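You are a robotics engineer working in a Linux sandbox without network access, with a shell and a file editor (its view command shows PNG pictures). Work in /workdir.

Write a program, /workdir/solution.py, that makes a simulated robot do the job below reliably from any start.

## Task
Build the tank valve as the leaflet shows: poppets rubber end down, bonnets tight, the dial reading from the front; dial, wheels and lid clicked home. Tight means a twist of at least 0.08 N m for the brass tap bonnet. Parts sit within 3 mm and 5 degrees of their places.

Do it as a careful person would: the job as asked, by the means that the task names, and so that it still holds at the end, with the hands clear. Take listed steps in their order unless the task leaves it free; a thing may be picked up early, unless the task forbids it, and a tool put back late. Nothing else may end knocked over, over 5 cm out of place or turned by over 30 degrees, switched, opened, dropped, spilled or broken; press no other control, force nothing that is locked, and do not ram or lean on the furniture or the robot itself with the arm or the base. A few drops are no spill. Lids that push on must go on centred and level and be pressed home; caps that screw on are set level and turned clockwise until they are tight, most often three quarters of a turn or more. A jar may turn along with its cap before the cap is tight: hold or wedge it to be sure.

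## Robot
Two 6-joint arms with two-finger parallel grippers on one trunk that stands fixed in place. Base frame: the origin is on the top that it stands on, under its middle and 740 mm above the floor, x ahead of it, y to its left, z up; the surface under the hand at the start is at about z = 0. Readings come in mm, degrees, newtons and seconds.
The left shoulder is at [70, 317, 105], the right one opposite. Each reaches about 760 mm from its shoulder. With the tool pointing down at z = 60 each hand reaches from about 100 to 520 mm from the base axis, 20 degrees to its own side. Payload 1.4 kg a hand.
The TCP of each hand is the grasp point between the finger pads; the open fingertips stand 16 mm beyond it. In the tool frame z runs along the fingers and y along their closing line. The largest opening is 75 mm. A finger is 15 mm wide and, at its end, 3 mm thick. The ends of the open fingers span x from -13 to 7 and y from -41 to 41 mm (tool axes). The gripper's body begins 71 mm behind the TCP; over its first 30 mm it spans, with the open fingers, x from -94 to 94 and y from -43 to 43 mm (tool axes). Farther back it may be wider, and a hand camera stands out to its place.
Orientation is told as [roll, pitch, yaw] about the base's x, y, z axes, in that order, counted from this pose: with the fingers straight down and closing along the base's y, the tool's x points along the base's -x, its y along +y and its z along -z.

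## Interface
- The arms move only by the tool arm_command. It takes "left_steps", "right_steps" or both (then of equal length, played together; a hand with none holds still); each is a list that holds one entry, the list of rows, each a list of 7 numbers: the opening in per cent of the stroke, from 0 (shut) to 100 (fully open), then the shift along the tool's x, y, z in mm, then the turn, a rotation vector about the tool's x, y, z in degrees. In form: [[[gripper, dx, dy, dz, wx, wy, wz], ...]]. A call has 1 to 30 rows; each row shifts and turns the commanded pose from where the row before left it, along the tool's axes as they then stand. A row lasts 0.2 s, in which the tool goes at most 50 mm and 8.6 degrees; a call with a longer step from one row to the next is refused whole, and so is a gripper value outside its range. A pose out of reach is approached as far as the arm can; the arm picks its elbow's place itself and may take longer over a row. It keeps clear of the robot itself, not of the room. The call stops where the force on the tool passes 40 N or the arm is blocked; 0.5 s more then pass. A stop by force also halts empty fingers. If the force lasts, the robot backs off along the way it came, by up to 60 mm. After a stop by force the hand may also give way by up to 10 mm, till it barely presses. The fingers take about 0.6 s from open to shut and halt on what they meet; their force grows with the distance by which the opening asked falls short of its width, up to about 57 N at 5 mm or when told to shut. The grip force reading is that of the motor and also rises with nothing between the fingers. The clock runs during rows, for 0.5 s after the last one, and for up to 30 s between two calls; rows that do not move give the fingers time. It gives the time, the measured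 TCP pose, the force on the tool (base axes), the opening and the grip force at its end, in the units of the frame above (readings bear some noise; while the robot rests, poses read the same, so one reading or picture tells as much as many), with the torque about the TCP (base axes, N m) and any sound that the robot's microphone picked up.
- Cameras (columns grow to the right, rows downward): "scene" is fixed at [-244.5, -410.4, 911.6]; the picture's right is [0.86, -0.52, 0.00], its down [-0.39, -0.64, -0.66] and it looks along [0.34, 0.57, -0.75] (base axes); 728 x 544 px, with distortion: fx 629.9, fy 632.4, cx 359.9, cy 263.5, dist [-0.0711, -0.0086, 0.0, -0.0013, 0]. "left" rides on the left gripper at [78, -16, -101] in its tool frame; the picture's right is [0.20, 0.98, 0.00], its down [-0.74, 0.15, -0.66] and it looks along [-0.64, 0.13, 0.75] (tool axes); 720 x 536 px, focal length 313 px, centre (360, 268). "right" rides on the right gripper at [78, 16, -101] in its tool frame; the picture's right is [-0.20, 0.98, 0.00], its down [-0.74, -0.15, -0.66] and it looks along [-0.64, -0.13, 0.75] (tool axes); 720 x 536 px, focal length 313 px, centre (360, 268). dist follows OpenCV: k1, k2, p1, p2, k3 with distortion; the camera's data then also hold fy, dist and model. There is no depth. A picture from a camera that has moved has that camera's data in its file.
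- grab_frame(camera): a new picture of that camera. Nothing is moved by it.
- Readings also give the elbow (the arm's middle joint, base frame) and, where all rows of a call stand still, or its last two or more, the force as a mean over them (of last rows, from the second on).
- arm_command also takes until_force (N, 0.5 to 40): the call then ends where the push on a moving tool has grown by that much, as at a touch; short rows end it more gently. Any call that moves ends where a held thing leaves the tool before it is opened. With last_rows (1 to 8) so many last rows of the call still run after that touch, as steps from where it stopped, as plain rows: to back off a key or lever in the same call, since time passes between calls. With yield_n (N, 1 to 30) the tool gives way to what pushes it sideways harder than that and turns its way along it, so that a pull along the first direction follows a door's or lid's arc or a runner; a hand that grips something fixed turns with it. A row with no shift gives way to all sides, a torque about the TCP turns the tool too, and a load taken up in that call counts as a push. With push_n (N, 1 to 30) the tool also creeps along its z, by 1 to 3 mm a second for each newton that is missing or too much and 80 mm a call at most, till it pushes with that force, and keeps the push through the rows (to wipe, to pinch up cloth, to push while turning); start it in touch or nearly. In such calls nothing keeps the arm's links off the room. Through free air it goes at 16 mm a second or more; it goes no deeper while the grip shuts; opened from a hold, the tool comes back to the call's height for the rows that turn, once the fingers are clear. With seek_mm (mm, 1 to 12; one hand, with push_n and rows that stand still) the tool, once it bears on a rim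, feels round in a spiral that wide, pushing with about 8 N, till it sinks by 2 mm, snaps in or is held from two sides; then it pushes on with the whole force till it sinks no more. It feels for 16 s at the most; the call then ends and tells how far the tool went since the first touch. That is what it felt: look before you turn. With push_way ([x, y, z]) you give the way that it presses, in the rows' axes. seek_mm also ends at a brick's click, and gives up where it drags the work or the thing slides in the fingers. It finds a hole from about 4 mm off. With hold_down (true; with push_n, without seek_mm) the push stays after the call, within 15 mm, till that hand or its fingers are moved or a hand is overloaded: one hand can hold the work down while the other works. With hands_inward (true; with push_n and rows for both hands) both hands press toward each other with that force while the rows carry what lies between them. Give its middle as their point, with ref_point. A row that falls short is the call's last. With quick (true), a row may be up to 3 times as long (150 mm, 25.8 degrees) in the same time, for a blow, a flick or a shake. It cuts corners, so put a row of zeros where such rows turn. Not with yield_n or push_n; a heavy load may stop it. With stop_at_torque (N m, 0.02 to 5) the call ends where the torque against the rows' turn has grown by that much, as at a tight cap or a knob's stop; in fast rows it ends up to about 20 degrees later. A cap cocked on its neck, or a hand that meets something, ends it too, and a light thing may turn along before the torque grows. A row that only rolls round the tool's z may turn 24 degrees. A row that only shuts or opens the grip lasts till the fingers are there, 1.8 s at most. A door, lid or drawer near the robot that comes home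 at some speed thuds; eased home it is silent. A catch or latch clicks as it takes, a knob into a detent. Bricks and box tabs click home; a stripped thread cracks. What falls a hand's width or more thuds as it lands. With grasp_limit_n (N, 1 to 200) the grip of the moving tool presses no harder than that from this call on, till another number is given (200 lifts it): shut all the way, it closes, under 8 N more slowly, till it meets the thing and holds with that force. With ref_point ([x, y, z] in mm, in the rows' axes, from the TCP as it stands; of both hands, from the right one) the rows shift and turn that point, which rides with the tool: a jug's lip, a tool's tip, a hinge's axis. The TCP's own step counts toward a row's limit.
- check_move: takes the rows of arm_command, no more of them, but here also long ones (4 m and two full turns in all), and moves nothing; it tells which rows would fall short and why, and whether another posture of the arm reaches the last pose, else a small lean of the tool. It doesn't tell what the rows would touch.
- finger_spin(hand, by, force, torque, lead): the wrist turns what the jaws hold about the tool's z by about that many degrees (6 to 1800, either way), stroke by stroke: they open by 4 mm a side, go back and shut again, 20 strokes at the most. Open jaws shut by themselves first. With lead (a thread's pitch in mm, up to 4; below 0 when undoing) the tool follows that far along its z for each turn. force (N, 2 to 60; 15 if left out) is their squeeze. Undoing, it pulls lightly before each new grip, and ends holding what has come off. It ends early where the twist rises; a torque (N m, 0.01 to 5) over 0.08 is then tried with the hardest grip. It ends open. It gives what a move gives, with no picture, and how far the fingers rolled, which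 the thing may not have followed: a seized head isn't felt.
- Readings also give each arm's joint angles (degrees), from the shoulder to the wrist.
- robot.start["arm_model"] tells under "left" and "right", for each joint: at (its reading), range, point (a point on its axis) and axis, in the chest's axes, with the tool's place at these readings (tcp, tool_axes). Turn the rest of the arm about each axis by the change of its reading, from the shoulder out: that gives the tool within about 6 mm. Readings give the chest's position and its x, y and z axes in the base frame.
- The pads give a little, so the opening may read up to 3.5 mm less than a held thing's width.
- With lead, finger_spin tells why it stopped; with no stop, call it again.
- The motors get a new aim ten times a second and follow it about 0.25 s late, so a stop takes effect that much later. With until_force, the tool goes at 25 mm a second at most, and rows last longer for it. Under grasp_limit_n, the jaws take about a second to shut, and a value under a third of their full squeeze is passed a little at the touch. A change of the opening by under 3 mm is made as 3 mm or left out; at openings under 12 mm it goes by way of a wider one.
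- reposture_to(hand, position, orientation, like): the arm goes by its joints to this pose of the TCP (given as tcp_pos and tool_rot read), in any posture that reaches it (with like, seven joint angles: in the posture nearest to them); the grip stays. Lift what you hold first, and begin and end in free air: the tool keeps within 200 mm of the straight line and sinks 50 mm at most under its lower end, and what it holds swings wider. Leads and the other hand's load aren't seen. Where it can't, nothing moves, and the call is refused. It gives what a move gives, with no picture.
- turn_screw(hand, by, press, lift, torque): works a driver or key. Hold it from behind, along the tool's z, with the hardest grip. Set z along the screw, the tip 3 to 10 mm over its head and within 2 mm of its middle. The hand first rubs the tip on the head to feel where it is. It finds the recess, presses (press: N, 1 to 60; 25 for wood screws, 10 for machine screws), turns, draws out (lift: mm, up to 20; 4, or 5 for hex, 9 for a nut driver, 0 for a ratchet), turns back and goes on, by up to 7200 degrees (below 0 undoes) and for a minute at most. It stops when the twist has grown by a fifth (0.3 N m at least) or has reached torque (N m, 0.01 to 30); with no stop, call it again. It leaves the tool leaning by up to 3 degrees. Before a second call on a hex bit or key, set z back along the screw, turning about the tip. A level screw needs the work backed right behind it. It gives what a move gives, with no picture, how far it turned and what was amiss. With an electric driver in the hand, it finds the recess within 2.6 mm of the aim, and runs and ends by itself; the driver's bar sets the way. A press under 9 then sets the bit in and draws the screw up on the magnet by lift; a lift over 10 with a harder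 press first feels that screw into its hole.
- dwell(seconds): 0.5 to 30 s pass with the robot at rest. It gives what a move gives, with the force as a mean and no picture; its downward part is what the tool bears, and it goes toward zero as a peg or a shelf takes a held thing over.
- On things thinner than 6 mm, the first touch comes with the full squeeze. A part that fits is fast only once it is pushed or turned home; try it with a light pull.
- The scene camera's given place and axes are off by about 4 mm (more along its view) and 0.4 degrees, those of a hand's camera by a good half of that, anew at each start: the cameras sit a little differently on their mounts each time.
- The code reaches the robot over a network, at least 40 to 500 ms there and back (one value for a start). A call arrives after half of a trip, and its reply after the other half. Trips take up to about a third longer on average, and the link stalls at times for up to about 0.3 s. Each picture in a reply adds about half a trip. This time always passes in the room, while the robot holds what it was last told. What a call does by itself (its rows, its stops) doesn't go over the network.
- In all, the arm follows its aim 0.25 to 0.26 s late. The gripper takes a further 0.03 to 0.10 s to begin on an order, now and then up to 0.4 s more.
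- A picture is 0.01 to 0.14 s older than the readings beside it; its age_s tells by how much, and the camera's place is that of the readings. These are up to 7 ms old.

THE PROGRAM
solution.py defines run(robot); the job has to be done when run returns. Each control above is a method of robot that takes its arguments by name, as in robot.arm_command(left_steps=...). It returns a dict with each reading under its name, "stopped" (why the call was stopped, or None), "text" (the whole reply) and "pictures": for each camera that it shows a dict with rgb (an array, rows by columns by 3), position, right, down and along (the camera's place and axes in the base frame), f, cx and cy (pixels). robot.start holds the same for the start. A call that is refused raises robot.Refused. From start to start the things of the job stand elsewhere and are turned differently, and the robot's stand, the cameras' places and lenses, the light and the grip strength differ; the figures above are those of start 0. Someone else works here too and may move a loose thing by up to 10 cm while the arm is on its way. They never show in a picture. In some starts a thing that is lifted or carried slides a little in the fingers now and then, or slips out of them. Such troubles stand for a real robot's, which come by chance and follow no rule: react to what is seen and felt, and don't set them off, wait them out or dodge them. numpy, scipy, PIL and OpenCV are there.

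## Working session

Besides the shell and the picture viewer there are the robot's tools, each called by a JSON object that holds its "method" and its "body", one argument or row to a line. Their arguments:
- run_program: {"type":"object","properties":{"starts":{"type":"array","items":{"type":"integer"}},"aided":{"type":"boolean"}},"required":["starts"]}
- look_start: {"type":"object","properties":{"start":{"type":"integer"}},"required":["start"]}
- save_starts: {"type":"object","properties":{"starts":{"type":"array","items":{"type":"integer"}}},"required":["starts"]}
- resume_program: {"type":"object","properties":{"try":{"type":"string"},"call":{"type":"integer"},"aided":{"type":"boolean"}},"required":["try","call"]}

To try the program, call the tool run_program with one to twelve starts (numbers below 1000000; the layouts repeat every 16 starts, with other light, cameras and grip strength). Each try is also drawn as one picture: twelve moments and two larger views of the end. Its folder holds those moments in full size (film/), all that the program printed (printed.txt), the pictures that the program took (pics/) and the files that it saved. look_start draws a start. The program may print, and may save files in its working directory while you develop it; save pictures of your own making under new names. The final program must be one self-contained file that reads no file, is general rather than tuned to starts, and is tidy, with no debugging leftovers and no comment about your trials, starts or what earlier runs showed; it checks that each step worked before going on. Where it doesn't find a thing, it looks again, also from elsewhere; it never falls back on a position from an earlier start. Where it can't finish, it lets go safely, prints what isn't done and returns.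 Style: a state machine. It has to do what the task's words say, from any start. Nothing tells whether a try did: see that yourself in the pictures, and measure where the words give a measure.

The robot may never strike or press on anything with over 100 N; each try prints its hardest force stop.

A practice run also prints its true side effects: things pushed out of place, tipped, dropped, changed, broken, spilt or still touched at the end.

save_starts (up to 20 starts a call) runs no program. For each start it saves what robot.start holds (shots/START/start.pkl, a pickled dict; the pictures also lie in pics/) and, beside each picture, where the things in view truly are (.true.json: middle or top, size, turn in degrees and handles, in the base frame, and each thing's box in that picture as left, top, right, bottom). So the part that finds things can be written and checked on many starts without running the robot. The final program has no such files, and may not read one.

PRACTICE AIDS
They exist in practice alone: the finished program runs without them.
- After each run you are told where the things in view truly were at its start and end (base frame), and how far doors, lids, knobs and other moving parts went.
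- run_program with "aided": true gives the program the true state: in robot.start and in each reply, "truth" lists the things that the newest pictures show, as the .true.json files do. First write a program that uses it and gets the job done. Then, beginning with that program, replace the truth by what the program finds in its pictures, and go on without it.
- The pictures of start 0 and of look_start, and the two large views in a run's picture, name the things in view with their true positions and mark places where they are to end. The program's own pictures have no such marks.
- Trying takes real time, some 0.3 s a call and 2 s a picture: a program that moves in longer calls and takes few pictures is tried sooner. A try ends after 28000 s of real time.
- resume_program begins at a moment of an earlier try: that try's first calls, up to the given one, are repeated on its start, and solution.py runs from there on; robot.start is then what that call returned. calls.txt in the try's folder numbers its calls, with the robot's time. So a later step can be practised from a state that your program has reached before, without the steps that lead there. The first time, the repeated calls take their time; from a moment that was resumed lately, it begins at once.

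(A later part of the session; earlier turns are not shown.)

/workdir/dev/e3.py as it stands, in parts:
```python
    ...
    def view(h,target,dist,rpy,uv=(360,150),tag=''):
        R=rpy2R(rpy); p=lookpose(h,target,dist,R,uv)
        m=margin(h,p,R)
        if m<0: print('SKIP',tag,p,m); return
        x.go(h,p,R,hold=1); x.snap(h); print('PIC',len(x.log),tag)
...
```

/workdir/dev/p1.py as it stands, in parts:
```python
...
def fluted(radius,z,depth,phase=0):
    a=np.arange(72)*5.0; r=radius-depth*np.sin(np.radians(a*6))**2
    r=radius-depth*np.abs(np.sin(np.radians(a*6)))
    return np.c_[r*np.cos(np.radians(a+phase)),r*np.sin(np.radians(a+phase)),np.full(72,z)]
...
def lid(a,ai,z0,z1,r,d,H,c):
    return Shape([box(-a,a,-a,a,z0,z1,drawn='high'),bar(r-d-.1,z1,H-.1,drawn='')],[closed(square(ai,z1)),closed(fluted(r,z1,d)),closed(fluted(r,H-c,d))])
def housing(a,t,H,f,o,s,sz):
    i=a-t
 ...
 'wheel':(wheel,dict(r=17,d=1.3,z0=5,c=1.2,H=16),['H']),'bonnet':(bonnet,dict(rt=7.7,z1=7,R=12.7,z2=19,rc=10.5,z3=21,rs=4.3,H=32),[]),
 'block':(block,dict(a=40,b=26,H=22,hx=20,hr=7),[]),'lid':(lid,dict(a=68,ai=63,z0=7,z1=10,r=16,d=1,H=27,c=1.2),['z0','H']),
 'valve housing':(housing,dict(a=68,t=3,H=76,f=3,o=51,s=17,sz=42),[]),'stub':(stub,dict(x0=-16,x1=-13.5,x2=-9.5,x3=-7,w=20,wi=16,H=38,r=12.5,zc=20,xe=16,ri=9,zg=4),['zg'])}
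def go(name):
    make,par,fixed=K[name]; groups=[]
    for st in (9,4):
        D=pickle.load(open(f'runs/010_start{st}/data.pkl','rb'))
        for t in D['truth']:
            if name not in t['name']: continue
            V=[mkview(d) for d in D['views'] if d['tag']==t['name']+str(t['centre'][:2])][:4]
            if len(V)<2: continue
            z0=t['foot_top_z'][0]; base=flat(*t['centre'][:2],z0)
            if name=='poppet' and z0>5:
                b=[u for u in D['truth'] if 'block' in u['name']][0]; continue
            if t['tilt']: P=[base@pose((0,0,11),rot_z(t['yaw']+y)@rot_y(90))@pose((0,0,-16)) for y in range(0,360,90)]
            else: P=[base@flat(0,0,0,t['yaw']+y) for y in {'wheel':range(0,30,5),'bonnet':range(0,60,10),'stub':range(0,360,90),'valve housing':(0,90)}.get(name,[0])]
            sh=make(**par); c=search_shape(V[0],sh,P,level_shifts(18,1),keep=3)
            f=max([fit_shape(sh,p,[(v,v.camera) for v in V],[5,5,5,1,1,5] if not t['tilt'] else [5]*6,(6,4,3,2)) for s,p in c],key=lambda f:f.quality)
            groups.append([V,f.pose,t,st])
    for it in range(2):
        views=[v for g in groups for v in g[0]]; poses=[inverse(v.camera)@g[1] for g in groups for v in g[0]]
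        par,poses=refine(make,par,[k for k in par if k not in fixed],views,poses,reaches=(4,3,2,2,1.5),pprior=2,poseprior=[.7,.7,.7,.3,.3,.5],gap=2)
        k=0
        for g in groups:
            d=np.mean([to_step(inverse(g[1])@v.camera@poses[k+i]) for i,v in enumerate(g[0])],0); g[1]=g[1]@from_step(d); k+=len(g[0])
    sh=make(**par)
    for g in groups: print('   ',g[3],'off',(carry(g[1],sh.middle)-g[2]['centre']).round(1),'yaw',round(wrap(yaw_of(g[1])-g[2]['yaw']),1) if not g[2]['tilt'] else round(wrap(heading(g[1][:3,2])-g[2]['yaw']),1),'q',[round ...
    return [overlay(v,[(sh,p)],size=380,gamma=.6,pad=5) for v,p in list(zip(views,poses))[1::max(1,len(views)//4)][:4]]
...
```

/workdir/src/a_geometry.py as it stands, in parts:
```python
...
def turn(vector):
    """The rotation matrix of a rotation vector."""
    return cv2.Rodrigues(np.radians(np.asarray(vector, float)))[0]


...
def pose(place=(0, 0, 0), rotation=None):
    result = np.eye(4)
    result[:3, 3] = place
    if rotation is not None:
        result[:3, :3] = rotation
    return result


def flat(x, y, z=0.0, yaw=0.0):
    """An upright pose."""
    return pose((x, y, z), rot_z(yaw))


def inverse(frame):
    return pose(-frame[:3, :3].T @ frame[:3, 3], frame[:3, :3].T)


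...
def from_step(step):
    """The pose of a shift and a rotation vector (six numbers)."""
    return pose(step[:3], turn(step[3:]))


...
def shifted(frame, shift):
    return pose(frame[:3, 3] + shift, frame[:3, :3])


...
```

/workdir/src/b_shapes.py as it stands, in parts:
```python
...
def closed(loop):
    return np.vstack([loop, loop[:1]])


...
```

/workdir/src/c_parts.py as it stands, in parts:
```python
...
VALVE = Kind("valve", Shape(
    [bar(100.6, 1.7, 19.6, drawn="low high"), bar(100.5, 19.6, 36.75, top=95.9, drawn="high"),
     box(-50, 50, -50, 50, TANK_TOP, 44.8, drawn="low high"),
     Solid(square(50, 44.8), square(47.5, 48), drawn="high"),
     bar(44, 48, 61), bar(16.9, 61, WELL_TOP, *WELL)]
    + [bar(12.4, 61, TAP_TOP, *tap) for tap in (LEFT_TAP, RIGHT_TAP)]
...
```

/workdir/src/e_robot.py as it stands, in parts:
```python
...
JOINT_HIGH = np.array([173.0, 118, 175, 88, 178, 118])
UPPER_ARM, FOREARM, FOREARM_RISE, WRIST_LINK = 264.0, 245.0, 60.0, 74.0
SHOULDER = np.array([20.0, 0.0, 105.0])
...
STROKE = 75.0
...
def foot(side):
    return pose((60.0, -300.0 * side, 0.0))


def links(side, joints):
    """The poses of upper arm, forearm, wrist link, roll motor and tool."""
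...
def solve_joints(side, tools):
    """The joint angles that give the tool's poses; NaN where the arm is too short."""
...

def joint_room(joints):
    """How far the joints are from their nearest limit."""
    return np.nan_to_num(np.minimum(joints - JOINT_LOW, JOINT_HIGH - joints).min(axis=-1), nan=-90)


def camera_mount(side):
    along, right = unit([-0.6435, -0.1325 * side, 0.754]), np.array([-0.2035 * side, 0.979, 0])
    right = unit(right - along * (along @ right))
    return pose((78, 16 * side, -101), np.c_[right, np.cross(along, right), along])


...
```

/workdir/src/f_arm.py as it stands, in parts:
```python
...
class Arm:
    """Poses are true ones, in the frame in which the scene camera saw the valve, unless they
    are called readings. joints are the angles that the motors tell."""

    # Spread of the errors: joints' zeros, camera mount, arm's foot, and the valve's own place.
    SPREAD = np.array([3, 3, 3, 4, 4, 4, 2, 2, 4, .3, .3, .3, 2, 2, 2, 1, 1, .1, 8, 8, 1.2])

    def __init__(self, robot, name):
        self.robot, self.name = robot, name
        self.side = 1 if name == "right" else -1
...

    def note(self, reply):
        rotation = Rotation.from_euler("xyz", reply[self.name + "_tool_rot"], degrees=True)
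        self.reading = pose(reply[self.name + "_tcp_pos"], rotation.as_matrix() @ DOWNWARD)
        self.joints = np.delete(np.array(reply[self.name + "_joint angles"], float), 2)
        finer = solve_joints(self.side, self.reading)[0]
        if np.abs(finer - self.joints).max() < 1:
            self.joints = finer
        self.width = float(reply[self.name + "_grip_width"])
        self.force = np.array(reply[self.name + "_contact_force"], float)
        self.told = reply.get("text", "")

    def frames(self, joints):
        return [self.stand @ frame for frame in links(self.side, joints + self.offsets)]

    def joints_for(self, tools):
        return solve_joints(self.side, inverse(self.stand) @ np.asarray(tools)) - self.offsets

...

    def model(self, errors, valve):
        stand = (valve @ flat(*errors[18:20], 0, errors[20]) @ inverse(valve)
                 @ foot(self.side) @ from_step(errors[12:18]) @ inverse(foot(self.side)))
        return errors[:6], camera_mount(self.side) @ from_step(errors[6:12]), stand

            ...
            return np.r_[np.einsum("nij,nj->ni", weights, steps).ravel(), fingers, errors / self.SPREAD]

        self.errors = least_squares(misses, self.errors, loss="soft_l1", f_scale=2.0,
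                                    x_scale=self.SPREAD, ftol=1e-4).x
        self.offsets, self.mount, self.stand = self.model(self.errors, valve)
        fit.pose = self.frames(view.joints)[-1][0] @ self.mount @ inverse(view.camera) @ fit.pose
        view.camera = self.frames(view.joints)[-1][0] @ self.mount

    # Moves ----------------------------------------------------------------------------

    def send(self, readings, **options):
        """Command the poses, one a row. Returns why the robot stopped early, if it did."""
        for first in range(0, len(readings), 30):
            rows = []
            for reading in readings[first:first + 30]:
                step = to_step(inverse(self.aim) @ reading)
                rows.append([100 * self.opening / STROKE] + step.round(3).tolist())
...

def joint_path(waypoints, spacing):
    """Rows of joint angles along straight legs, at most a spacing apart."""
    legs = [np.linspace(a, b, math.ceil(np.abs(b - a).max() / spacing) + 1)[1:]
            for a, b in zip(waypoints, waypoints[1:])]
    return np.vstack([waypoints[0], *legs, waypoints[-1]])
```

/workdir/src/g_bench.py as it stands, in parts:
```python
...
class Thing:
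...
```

```bash
cd /workdir
python3 - <<'E'
p='/workdir/src/f_arm.py'; s=open(p).read()
a=s.index('    """Poses are true ones'); b=s.index('    def note(')
s=s[:a]+'''    """Poses are true ones unless they are called readings. joints are what the motors tell."""

    def __init__(self, robot, name):
        self.robot, self.name = robot, name
        self.side = 1 if name == "right" else -1
        self.note(robot.start)
        self.aim, self.opening = self.reading, STROKE
        self.offsets, self.mount, self.stand = np.zeros(6), camera_mount(self.side), np.eye(4)
        self.sightings = []     # of the valve: joints, the camera in the valve's frame, weights
        self.tcp_seen = None    # in the camera's frame

'''+s[b:]
s=s.replace('''        return [self.stand @ frame for frame in links(self.side, joints + self.offsets)]''','''        joints = joints + self.offsets
        return [self.stand @ frame for frame in links(self.side, joints + sag(joints))]''')
s=s.replace('''        return solve_joints(self.side, inverse(self.stand) @ np.asarray(tools)) - self.offsets''','''        joints = solve_joints(self.side, inverse(self.stand) @ np.asarray(tools))
        return joints - sag(joints) - self.offsets''')
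a=s.index('    def model(self'); b=s.index('    # Moves ---')
s=s[:a]+'''    def assume(self, errors, tilt):
        """Take on errors of the joints' zeros, the camera's mount and the foot. The foot's shift
        is told by the error that it leaves at the home pose, where the readings are about true."""
        self.offsets, self.mount = errors[:6], camera_mount(self.side) @ from_step(errors[6:12])
        self.stand = pose(rotation=turn(np.r_[tilt + errors[15:17], 0]))
        home = links(self.side, HOME)[-1][0, :3, 3] + errors[12:15]
        self.stand = shifted(self.stand, home - self.frames(HOME)[-1][0, :3, 3])

    def misses(self, valve):
        """What the arm's errors leave unexplained of all that its camera saw, in spreads."""
        found = [] if self.tcp_seen is None else (inverse(self.mount)[:3, 3] - self.tcp_seen) / 0.25
        if not self.sightings:
            return found
        joints, seen, weights = map(np.array, zip(*self.sightings))
        off = seen @ np.linalg.inv(self.frames(joints)[-1] @ self.mount) @ valve
        steps = np.c_[off[:, :3, 3], Rotation.from_matrix(off[:, :3, :3]).as_rotvec(degrees=True)]
        return np.r_[found, np.einsum("nij,nj->ni", weights, steps).ravel()]

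'''+s[b:]
s=s.replace('''def joint_path(''','''class Calibration:
    """The errors of both arms and the valve's place, as all sights of the valve show them."""

    ARM_SPREAD = [1.5, 1.5, 1.5, 4, 3, 4, 2, 2, 4, .3, .3, .3, 1.5, 1.5, 1.5, .25, .25]
    SPREAD = np.array([12, 12, 1.5, 1, 1.2] + 2 * ARM_SPREAD)      # valve, tilt, arms

    def __init__(self, arms, valve):
        self.arms, self.valve, self.first_pose = arms, valve, valve.pose
        self.errors = np.zeros(len(self.SPREAD))

    def misses(self, errors):
        self.valve.pose = self.first_pose @ flat(errors[0], errors[1], 0, errors[2])
        for arm, own in zip(self.arms, errors[5:].reshape(2, -1)):
            arm.assume(own, errors[3:5])
        return np.concatenate([errors / self.SPREAD] + [arm.misses(self.valve.pose) for arm in self.arms])

    def add(self, arm, view, fit):
        spread = np.linalg.inv(fit.information + 1e-4 * np.eye(6)) + np.diag([.2] * 3 + [.01] * 3)
        arm.sightings.append((view.joints, inverse(fit.pose) @ view.camera,
                              np.linalg.cholesky(np.linalg.inv(spread)).T))
        self.errors = least_squares(self.misses, self.errors, loss="soft_l1", f_scale=2.0,
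                                    x_scale=self.SPREAD, ftol=1e-3).x
        self.misses(self.errors)


def joint_path(''')
open(p,'w').write(s)
p='/workdir/src/e_robot.py'; s=open(p).read()
s=s.replace('''def joint_room(''','''def sag(joints):
    """By how much the joints give under the arm's weight, beyond what their motors tell."""
    q = np.radians(np.atleast_2d(joints).T)
    pitch, none = q[1] + q[2] + q[3] - np.pi / 2, np.zeros_like(q[0])
    return np.c_[none, 0.3 * np.sin(q[1]), none, 0.56 * np.cos(pitch),
                 0.53 * np.sin(pitch) * np.cos(q[4]), none]


def joint_room(''')
s=s.replace('UPPER_ARM, FOREARM,','HOME = np.array([0.0, 25, 73, 82, 90, 0])\nUPPER_ARM, FOREARM,',1)
open(p,'w').write(s)
E
cat >> dev/lib.py <<'E'
class FakeRobot:
    def __init__(s,st): s.start=pickle.load(open(f'/workdir/shots/{st}/start.pkl','rb'))
def recal(path,st,log=False):
    """redo the calibration of a data.pkl; returns data with new cameras"""
    D=pickle.load(open(path,'rb')); r=FakeRobot(st%16); arms=[Arm(r,'left'),Arm(r,'right')]; valve=Thing(VALVE,D['valve']); cal=Calibration(arms,valve)
    for a in arms: a.sightings=list(D['cal'][a.name][1]); a.tcp_seen=D['cal'][a.name][2]
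    t=time.time(); cal.errors=least_squares(cal.misses,cal.errors,loss='soft_l1',f_scale=2,x_scale=cal.SPREAD,ftol=1e-3).x; m=cal.misses(cal.errors)
    if log: print('cal %.2fs'%(time.time()-t),'cost',(m**2).sum().round(),len(m)-len(cal.errors),cal.errors.round(2))
    for d in D['views']:
        a=arms[d['h']=='right']; d['camera']=a.frames(d['joints'])[-1][0]@a.mount; d['mount']=a.mount
    D['valve']=valve.pose; D['arms']=arms
    return D
E
sed -i "s|D=pickle.load(open(f'runs/010_start{st}/data.pkl','rb'))|D=recal(f'runs/010_start{st}/data.pkl',st)|; s|dict(a=68,ai=63,z0=7,z1=10,r=16,d=1,H=27,c=1.2),\['z0','H'\]|dict(a=68,ai=63,z0=8,z1=11,r=17,d=1.2,H=27,c=1.2),['z0','z1']|; s|'wheel':range(0,30,5),|'wheel':range(0,30,5),'lid':(0,15),|" dev/p1.py
python3 - <<'E'
p='/workdir/dev/p1.py'; s=open(p).read()
s=s.replace("closed(fluted(r,z1,d)),closed(fluted(r,H-c,d))])\ndef housing","closed(fluted(r,z1,d,15)),closed(fluted(r,H-c,d,15))])\ndef housing").replace("'lid':(0,15),","")
open(p,'w').write(s)
E
export OMP_NUM_THREADS=1; python3 -c "
import sys; sys.path.insert(0,'dev')
from lib import *
for st in(9,4): recal(f'runs/010_start{st}/data.pkl',st,True)"; python3 dev/p1.py poppet rotor dial wheel bonnet block "valve housing" stub lid | cut -c1-250
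```

```text
cal 0.54s cost 103.0 90 [ 6.69 -0.53 -0.44 -0.07 -1.33  0.25  1.18 -0.3  -0.51  1.01 -2.98 -2.45  1.86 -1.4  -0.12  0.23  0.   -0.08 -0.14  0.39  0.05 -0.11  0.41  0.94 -0.37  5.57  0.15  5.67  2.12 -0.3   2.84 -0.21  0.01  0.29 -0.02  0.14
  1.52 -0.05  0.05]
cal 0.39s cost 105.0 90 [-0.38  1.95 -0.04  0.09 -0.78  0.22  0.35  0.42 -0.42  1.07 -2.95 -0.74  0.71 -1.86 -0.19  0.29  0.03 -0.01  0.11 -0.06 -0.18 -0.03  0.13  0.17  0.37 -0.03  0.97  3.09  0.84 -0.6   2.6  -0.16 -0.27 -0.04  0.02 -0.15
 -0.87  0.18 -0.  ]
poppet
r=5.91(0.04)  rr=5.78(0.16)  zr=1.63(0.31)  c=0.89(0.06)  H=27.30(0.27) inl 0.84
r=5.90(0.04)  rr=5.85(0.15)  zr=1.50(0.30)  c=0.89(0.06)  H=27.15(0.25) inl 0.85
    9 off [0.5 0.7 0.7] yaw 0.2 q [0.83, 0.89, 0.86, 0.84]
rotor
r=9.96(0.03)  c=-0.02(0.04)  H=18.42(0.10)  rd=2.84(0.11) inl 0.89
r=9.96(0.03)  c=-0.02(0.04)  H=18.36(0.10)  rd=2.83(0.11) inl 0.89
    9 off [ 0.1 -0.8 -0.1] yaw 2.2 q [0.85, 0.9, 0.91, 0.9]
    4 off [ 0.2 -0.3 -0.6] yaw 0.3 q [0.91, 0.89, 0.91, 0.89]
dial
r=17.70(0.05)  c=1.42(0.05)  H=14.93(0.10)  rf=16.25(0.04) inl 0.82
r=17.72(0.05)  c=1.56(0.05)  H=14.88(0.09)  rf=16.13(0.04) inl 0.88
    9 off [ 0.2 -1.7 -0.6] yaw 0.2 q [0.95, 0.97, 0.94, 0.97]
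    4 off [-1.  -0.1 -0.6] yaw 4.4 q [0.98, 0.98, 0.98, 0.98]
wheel
r=17.00(0.05)  d=1.20(0.06)  z0=6.06(0.29)  c=1.44(0.28) inl 0.83
r=16.99(0.05)  d=1.19(0.06)  z0=6.05(0.29)  c=1.45(0.28) inl 0.84
    9 off [ 0.6 -0.4  0.1] yaw 15.1 q [0.9, 0.86, 0.91, 0.88]
    9 off [ 0.6 -0.9  0.5] yaw 15.8 q [0.88, 0.85, 0.9, 0.91]
    4 off [0.5 0.9 0.1] yaw 16.0 q [0.86, 0.9, 0.91, 0.9]
    4 off [ 0.   0.8 -1.2] yaw 15.4 q [0.89, 0.79, 0.86, 0.67]
bonnet
rt=7.74(0.07)  z1=5.99(0.08)  R=12.58(0.03)  z2=17.63(0.09)  rc=10.16(0.04)  z3=20.34(0.08)  rs=4.60(0.04)  H=30.54(0.11) inl 0.74
rt=7.81(0.07)  z1=5.94(0.08)  R=12.63(0.03)  z2=17.39(0.08)  rc=10.06(0.03)  z3=20.33(0.08)  rs=4.80(0.03)  H=30.34(0.10) inl 0.78
    9 off [-0.2 -0.3 -0.5] yaw -0.6 q [0.92, 0.86, 0.88, 0.84]
    9 off [ 0.7 -0.4 -0.2] yaw 0.0 q [0.81, 0.85, 0.84, 0.86]
    4 off [-0.2  1.1 -0.6] yaw -0.4 q [0.81, 0.85, 0.75, 0.86]
    4 off [ 0.8 -0.  -0.6] yaw -0.2 q [0.84, 0.76, 0.79, 0.77]
block
a=39.82(0.06)  b=25.84(0.04)  H=21.65(0.06)  hx=19.93(0.05)  hr=7.01(0.03) inl 0.91
a=39.80(0.06)  b=25.84(0.04)  H=21.62(0.06)  hx=19.92(0.05)  hr=7.00(0.04) inl 0.91
    9 off [ 0.8 -0.   0.2] yaw 0.4 q [0.87, 0.92, 0.93, 0.92]
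    4 off [ 0.2  0.5 -0.3] yaw -0.4 q [0.93, 0.87, 0.9, 0.88]
valve housing
a=68.41(0.07)  t=3.04(0.02)  H=74.96(0.10)  f=2.52(0.09)  o=50.66(0.05)  s=15.64(0.04)  sz=36.80(0.11) inl 0.83
a=68.35(0.07)  t=2.98(0.02)  H=74.56(0.11)  f=2.10(0.10)  o=50.64(0.05)  s=15.68(0.04)  sz=36.44(0.12) inl 0.81
    9 off [ 1.1 -0.6 -0.3] yaw 89.9 q [0.86, 0.81, 0.84, 0.89]
    4 off [ 1.7  0.9 -1.3] yaw 90.0 q [0.81, 0.73, 0.77, 0.78]
stub
x0=-16.25(0.18)  x1=-13.03(0.19)  x2=-9.48(0.19)  x3=-6.22(0.18)  w=19.92(0.03)  wi=15.00(0.07)  H=37.50(0.11)  r=12.79(0.04)  zc=19.97(0.11)  xe=15.29(0.19)  ri=9.69(0.04) inl 0.73
x0=-16.25(0.18)  x1=-13.02(0.19)  x2=-9.46(0.19)  x3=-6.21(0.18)  w=19.91(0.03)  wi=15.00(0.07)  H=37.46(0.11)  r=12.80(0.04)  zc=19.96(0.10)  xe=15.24(0.19)  ri=9.69(0.04) inl 0.73
    9 off [ 0.6 -0.3  0.4] yaw 0.0 q [0.93, 0.78, 0.76, 0.0]
    9 off [ 1.2 -0.5  0.9] yaw -0.6 q [0.82, 0.89, 0.91, 0.86]
    4 off [ 0.7  0.9 -0.3] yaw -0.3 q [0.89, 0.82, 0.88, 0.93]
    4 off [-0.9  0.1 -2.9] yaw -0.1 q [0.81, 0.9, 0.76, 0.1]
lid
a=68.17(0.07)  ai=62.96(0.07)  r=19.57(0.15)  d=3.58(0.20)  H=27.87(1.42)  c=0.33(1.42) inl 0.82
a=68.18(0.07)  ai=62.97(0.07)  r=19.00(0.09)  d=0.79(0.12)  H=26.85(1.42)  c=1.35(1.42) inl 0.9
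    9 off [ 1.1 -3.1  2.9] yaw -0.5 q [0.97, 0.94, 0.72, 0.69]
    4 off [ 0.4 -0.3  2.4] yaw -0.2 q [0.94, 0.94, 0.95, 0.92]
```

```bash
cd /workdir && ls && wc -l src/*.py dev/*.py
```

```text
__pycache__
dev
pics
runs
shots
solution.py
src
start0
v
   110 src/a_geometry.py
   139 src/b_shapes.py
    34 src/c_parts.py
   182 src/d_vision.py
   141 src/e_robot.py
   166 src/f_arm.py
   143 src/g_bench.py
    59 src/h_find.py
    29 dev/ba0.py
    26 dev/ba1.py
    15 dev/ba2.py
    20 dev/ba3.py
    12 dev/ba4.py
    24 dev/ba5.py
    20 dev/ba6.py
    21 dev/e1.py
    40 dev/e2.py
    29 dev/e3.py
    23 dev/e4.py
    30 dev/e5.py
    34 dev/e6.py
    41 dev/err1.py
    54 dev/err2.py
    31 dev/err3.py
    11 dev/err4.py
     7 dev/f1.py
    23 dev/f2.py
    35 dev/f3.py
    52 dev/job0.py
     8 dev/k1.py
    18 dev/kin0.py
     8 dev/l1.py
     7 dev/l2.py
    13 dev/lag0.py
     7 dev/lag1.py
     7 dev/lay.py
    56 dev/lib.py
    21 dev/mont.py
    66 dev/p1.py
    27 dev/p2.py
    39 dev/shapefit.py
    18 dev/t1.py
    17 dev/vis0.py
    42 dev/x_core.py
    48 dev/x_kin.py
    90 dev/xl.py
    10 dev/z1.py
     9 dev/z2.py
  2062 total
```

```bash
cd /workdir && cat src/a_geometry.py src/b_shapes.py src/c_parts.py
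```

```text
import functools
import itertools
import math
from dataclasses import dataclass, field

import cv2
import numpy as np
from scipy.optimize import least_squares
from scipy.spatial import ConvexHull
from scipy.spatial.transform import Rotation

# --------------------------------------------------------------------------------------
# Frames. Lengths are in mm and angles in degrees; a pose is a 4 x 4 matrix.
# --------------------------------------------------------------------------------------

UP = np.array([0.0, 0.0, 1.0])


def turn(vector):
    """The rotation matrix of a rotation vector."""
    return cv2.Rodrigues(np.radians(np.asarray(vector, float)))[0]


def turn_vector(matrix):
    return Rotation.from_matrix(matrix[:3, :3]).as_rotvec(degrees=True)


def rot_x(angle):
    c, s = math.cos(math.radians(angle)), math.sin(math.radians(angle))
    return np.array([[1, 0, 0], [0, c, -s], [0, s, c]])


def rot_y(angle):
    c, s = math.cos(math.radians(angle)), math.sin(math.radians(angle))
    return np.array([[c, 0, s], [0, 1, 0], [-s, 0, c]])


def rot_z(angle):
    c, s = math.cos(math.radians(angle)), math.sin(math.radians(angle))
    return np.array([[c, -s, 0], [s, c, 0], [0, 0, 1]])


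def pose(place=(0, 0, 0), rotation=None):
    result = np.eye(4)
    result[:3, 3] = place
    if rotation is not None:
        result[:3, :3] = rotation
    return result


def flat(x, y, z=0.0, yaw=0.0):
    """An upright pose."""
    return pose((x, y, z), rot_z(yaw))


def inverse(frame):
    return pose(-frame[:3, :3].T @ frame[:3, 3], frame[:3, :3].T)


def carry(frame, points):
    return np.asarray(points, float) @ frame[:3, :3].T + frame[:3, 3]


def from_step(step):
    """The pose of a shift and a rotation vector (six numbers)."""
    return pose(step[:3], turn(step[3:]))


def to_step(frame):
    return np.r_[frame[:3, 3], turn_vector(frame)]


def shifted(frame, shift):
    return pose(frame[:3, 3] + shift, frame[:3, :3])


def raised(frame, height):
    return shifted(frame, UP * height)


def heading(vector):
    return math.degrees(math.atan2(vector[1], vector[0]))


def yaw_of(frame):
    return heading(frame[:3, 0])


def wrap(angle, period=360.0):
    return (angle + period / 2) % period - period / 2


def norm(vector):
    return float(np.linalg.norm(vector))


def unit(vectors):
    vectors = np.asarray(vectors, float)
    return vectors / np.maximum(np.linalg.norm(vectors, axis=-1, keepdims=True), 1e-9)


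def angle_between(a, b):
    return math.degrees(math.acos(float(np.clip(unit(a) @ unit(b), -1, 1))))


def apart(a, b):
    """The horizontal distance between two poses."""
    return norm(a[:2, 3] - b[:2, 3])


# --------------------------------------------------------------------------------------
# Shapes: convex solids, and the edges of them that a camera sees.
# --------------------------------------------------------------------------------------

def ring(radius, z, x=0.0, y=0.0, corners=32, phase=0.0):
    angles = np.radians(phase) + np.arange(corners) * 2 * np.pi / corners
    return np.c_[x + radius * np.cos(angles), y + radius * np.sin(angles), np.full(corners, z)]


def circle(radius, z, x=0.0, y=0.0):
    return ring(radius, z, x, y, corners=96)


def rectangle(x0, x1, y0, y1, z):
    return np.array([(x0, y0, z), (x1, y0, z), (x1, y1, z), (x0, y1, z)], float)


def square(half, z):
    return rectangle(-half, half, -half, half, z)


def closed(loop):
    return np.vstack([loop, loop[:1]])


class Solid:
    """The convex body between two rings of points; smooth ones are round."""

    def __init__(self, low, high, smooth=False, drawn="low high sides"):
        self.low, self.high, self.smooth, self.drawn = low, high, smooth, drawn
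        self.corners = np.vstack([low, high])
        faces = ConvexHull(self.corners).equations
        self.faces = faces[np.unique(faces.round(3) + 0.0, axis=0, return_index=True)[1]]

    def moved(self, frame):
        return Solid(carry(frame, self.low), carry(frame, self.high), self.smooth, self.drawn)

    def lines(self):
        """The edges that are the same from every side."""
        found = []
        for name, loop in (("low", self.low), ("high", self.high)):
            if name in self.drawn:
                found.append(closed(loop))
        if "sides" in self.drawn and not self.smooth:
            found += [np.array(pair) for pair in zip(self.low, self.high)]
        return found

    def contours(self, eye):
        """The two lines along which a round side turns away from the eye."""
        if not self.smooth or "sides" not in self.drawn:
            return []
        along = np.roll(self.low, -1, 0) - np.roll(self.low, 1, 0)
        facing = np.sum(np.cross(along, self.high - self.low) * (eye - self.low), axis=1)
        found = []
        for i in np.flatnonzero(facing * np.roll(facing, -1) < 0):
            j = (i + 1) % len(facing)
            share = facing[i] / (facing[i] - facing[j])
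            found.append(np.array([loop[i] + share * (loop[j] - loop[i])
                                   for loop in (self.low, self.high)]))
        return found

    def hides(self, points, eye, grow=-0.15):
        """Which points have this solid between them and the eye."""
        start = points @ self.faces[:, :3].T + self.faces[:, 3] - grow
        end = self.faces[:, :3] @ eye + self.faces[:, 3] - grow
        with np.errstate(divide="ignore", invalid="ignore"):
            share = start / (start - end)
        enter = np.where((start > 0) & (end <= 0), share, 0).max(axis=1)
        leave = np.where((start <= 0) & (end > 0), share, 1).min(axis=1)
        return (enter < leave) & ~((start > 0) & (end > 0)).any(axis=1)

    def distance(self, points):
        """A lower bound of the points' distances; below zero inside."""
        return (points @ self.faces[:, :3].T + self.faces[:, 3]).max(axis=1)


def bar(radius, z0, z1, x=0.0, y=0.0, top=None, drawn="low high sides"):
    corners = 72 if radius > 30 else 40
    return Solid(ring(radius, z0, x, y, corners), ring(top or radius, z1, x, y, corners),
                 True, drawn)


def box(x0, x1, y0, y1, z0, z1, drawn="low high sides"):
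    return Solid(rectangle(x0, x1, y0, y1, z0), rectangle(x0, x1, y0, y1, z1), False, drawn)


def dots_along(lines, gap):
    """Points about a gap apart on the polylines, and the lines' directions there."""
    points, directions = [np.zeros((0, 3))], [np.zeros((0, 3))]
    for line in lines:
        legs = np.diff(line, axis=0)
        ends = np.r_[0, np.cumsum(np.linalg.norm(legs, axis=1))]
        count = max(1, round(ends[-1] / gap))
        at = (np.arange(count) + 0.5) * ends[-1] / count
        leg = np.clip(np.searchsorted(ends, at) - 1, 0, len(legs) - 1)
        directions.append(unit(legs[leg]))
        points.append(line[leg] + directions[-1] * (at - ends[leg])[:, None])
    return np.vstack(points), np.vstack(directions)


class Shape:
    """Solids, with further lines on their faces (bores, chamfers, rims)."""

    def __init__(self, solids, lines=()):
        self.solids = list(solids)
        self.marks = list(lines)
        self.lines = self.marks + [line for solid in self.solids for line in solid.lines()]
        self.corners = np.vstack([solid.corners for solid in self.solids])
        self.size = np.ptp(self.corners, axis=0)
        self.middle = self.corners.min(axis=0) + self.size / 2
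        self.radius = float(np.linalg.norm(self.corners - self.middle, axis=1).max())

    def moved(self, frame):
        return Shape([solid.moved(frame) for solid in self.solids],
                     [carry(frame, line) for line in self.marks])

    def __add__(self, other):
        return Shape(self.solids + other.solids, self.marks + other.marks)

    def hides(self, points, eye, grow=-0.15):
        hidden = np.zeros(len(points), bool)
        for solid in self.solids:
            hidden[~hidden] = solid.hides(points[~hidden], eye, grow)
        return hidden

    def edges(self, eye, gap):
        """Points on the edges that can be seen from the eye, and the edges' directions."""
        contours = [line for solid in self.solids for line in solid.contours(eye)]
        points, directions = dots_along(self.lines + contours, gap)
        seen = ~self.hides(points + 0.3 * unit(eye - points), eye)
        return points[seen], directions[seen]

    def box_distance(self, points):
        return np.linalg.norm(np.maximum(np.abs(points - self.middle) - self.size / 2, 0), axis=1)

    def distance(self, points):
        return np.min([solid.distance(points) for solid in self.solids], axis=0)


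# --------------------------------------------------------------------------------------
# The valve and its parts. A part's frame has its origin under its middle as it stands.
# The valve's x points from its front to its back, its y to the left.
# --------------------------------------------------------------------------------------

TANK_TOP, WELL_TOP, TAP_TOP = 40.0, 73.0, 77.0
WELL = (-22.0, 0.0)
LEFT_TAP, RIGHT_TAP = (14.0, 27.0), (14.0, -27.0)


@dataclass(eq=False)
class Kind:
    name: str
    shape: Shape


VALVE = Kind("valve", Shape(
    [bar(100.6, 1.7, 19.6, drawn="low high"), bar(100.5, 19.6, 36.75, top=95.9, drawn="high"),
     box(-50, 50, -50, 50, TANK_TOP, 44.8, drawn="low high"),
     Solid(square(50, 44.8), square(47.5, 48), drawn="high"),
     bar(44, 48, 61), bar(16.9, 61, WELL_TOP, *WELL)]
    + [bar(12.4, 61, TAP_TOP, *tap) for tap in (LEFT_TAP, RIGHT_TAP)]
    + [box(25, 42, y - 6, y + 6, 63, 75, drawn="") for _, y in (LEFT_TAP, RIGHT_TAP)]
    + [bar(4.1, 48, 51.2, x, y, drawn="high") for x in (-39, 39) for y in (-39, 39)],
    [closed(circle(10.1, WELL_TOP, *WELL))]
    + [closed(circle(8.1, TAP_TOP, *tap)) for tap in (LEFT_TAP, RIGHT_TAP)]))


LEAFLET = Kind("leaflet", Shape(
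    [Solid(rectangle(-96, 96, -210, 210, 0), rectangle(38, 40, -210, 210, 265), drawn="")],
    [closed(np.array([(-96, -210, 0), (-96, 210, 0), (38, 210, 265), (38, -210, 265)], float))]
    + [np.array([(-96, y, 0), (96, y, 0)], float) for y in (-210, 210)]))
```

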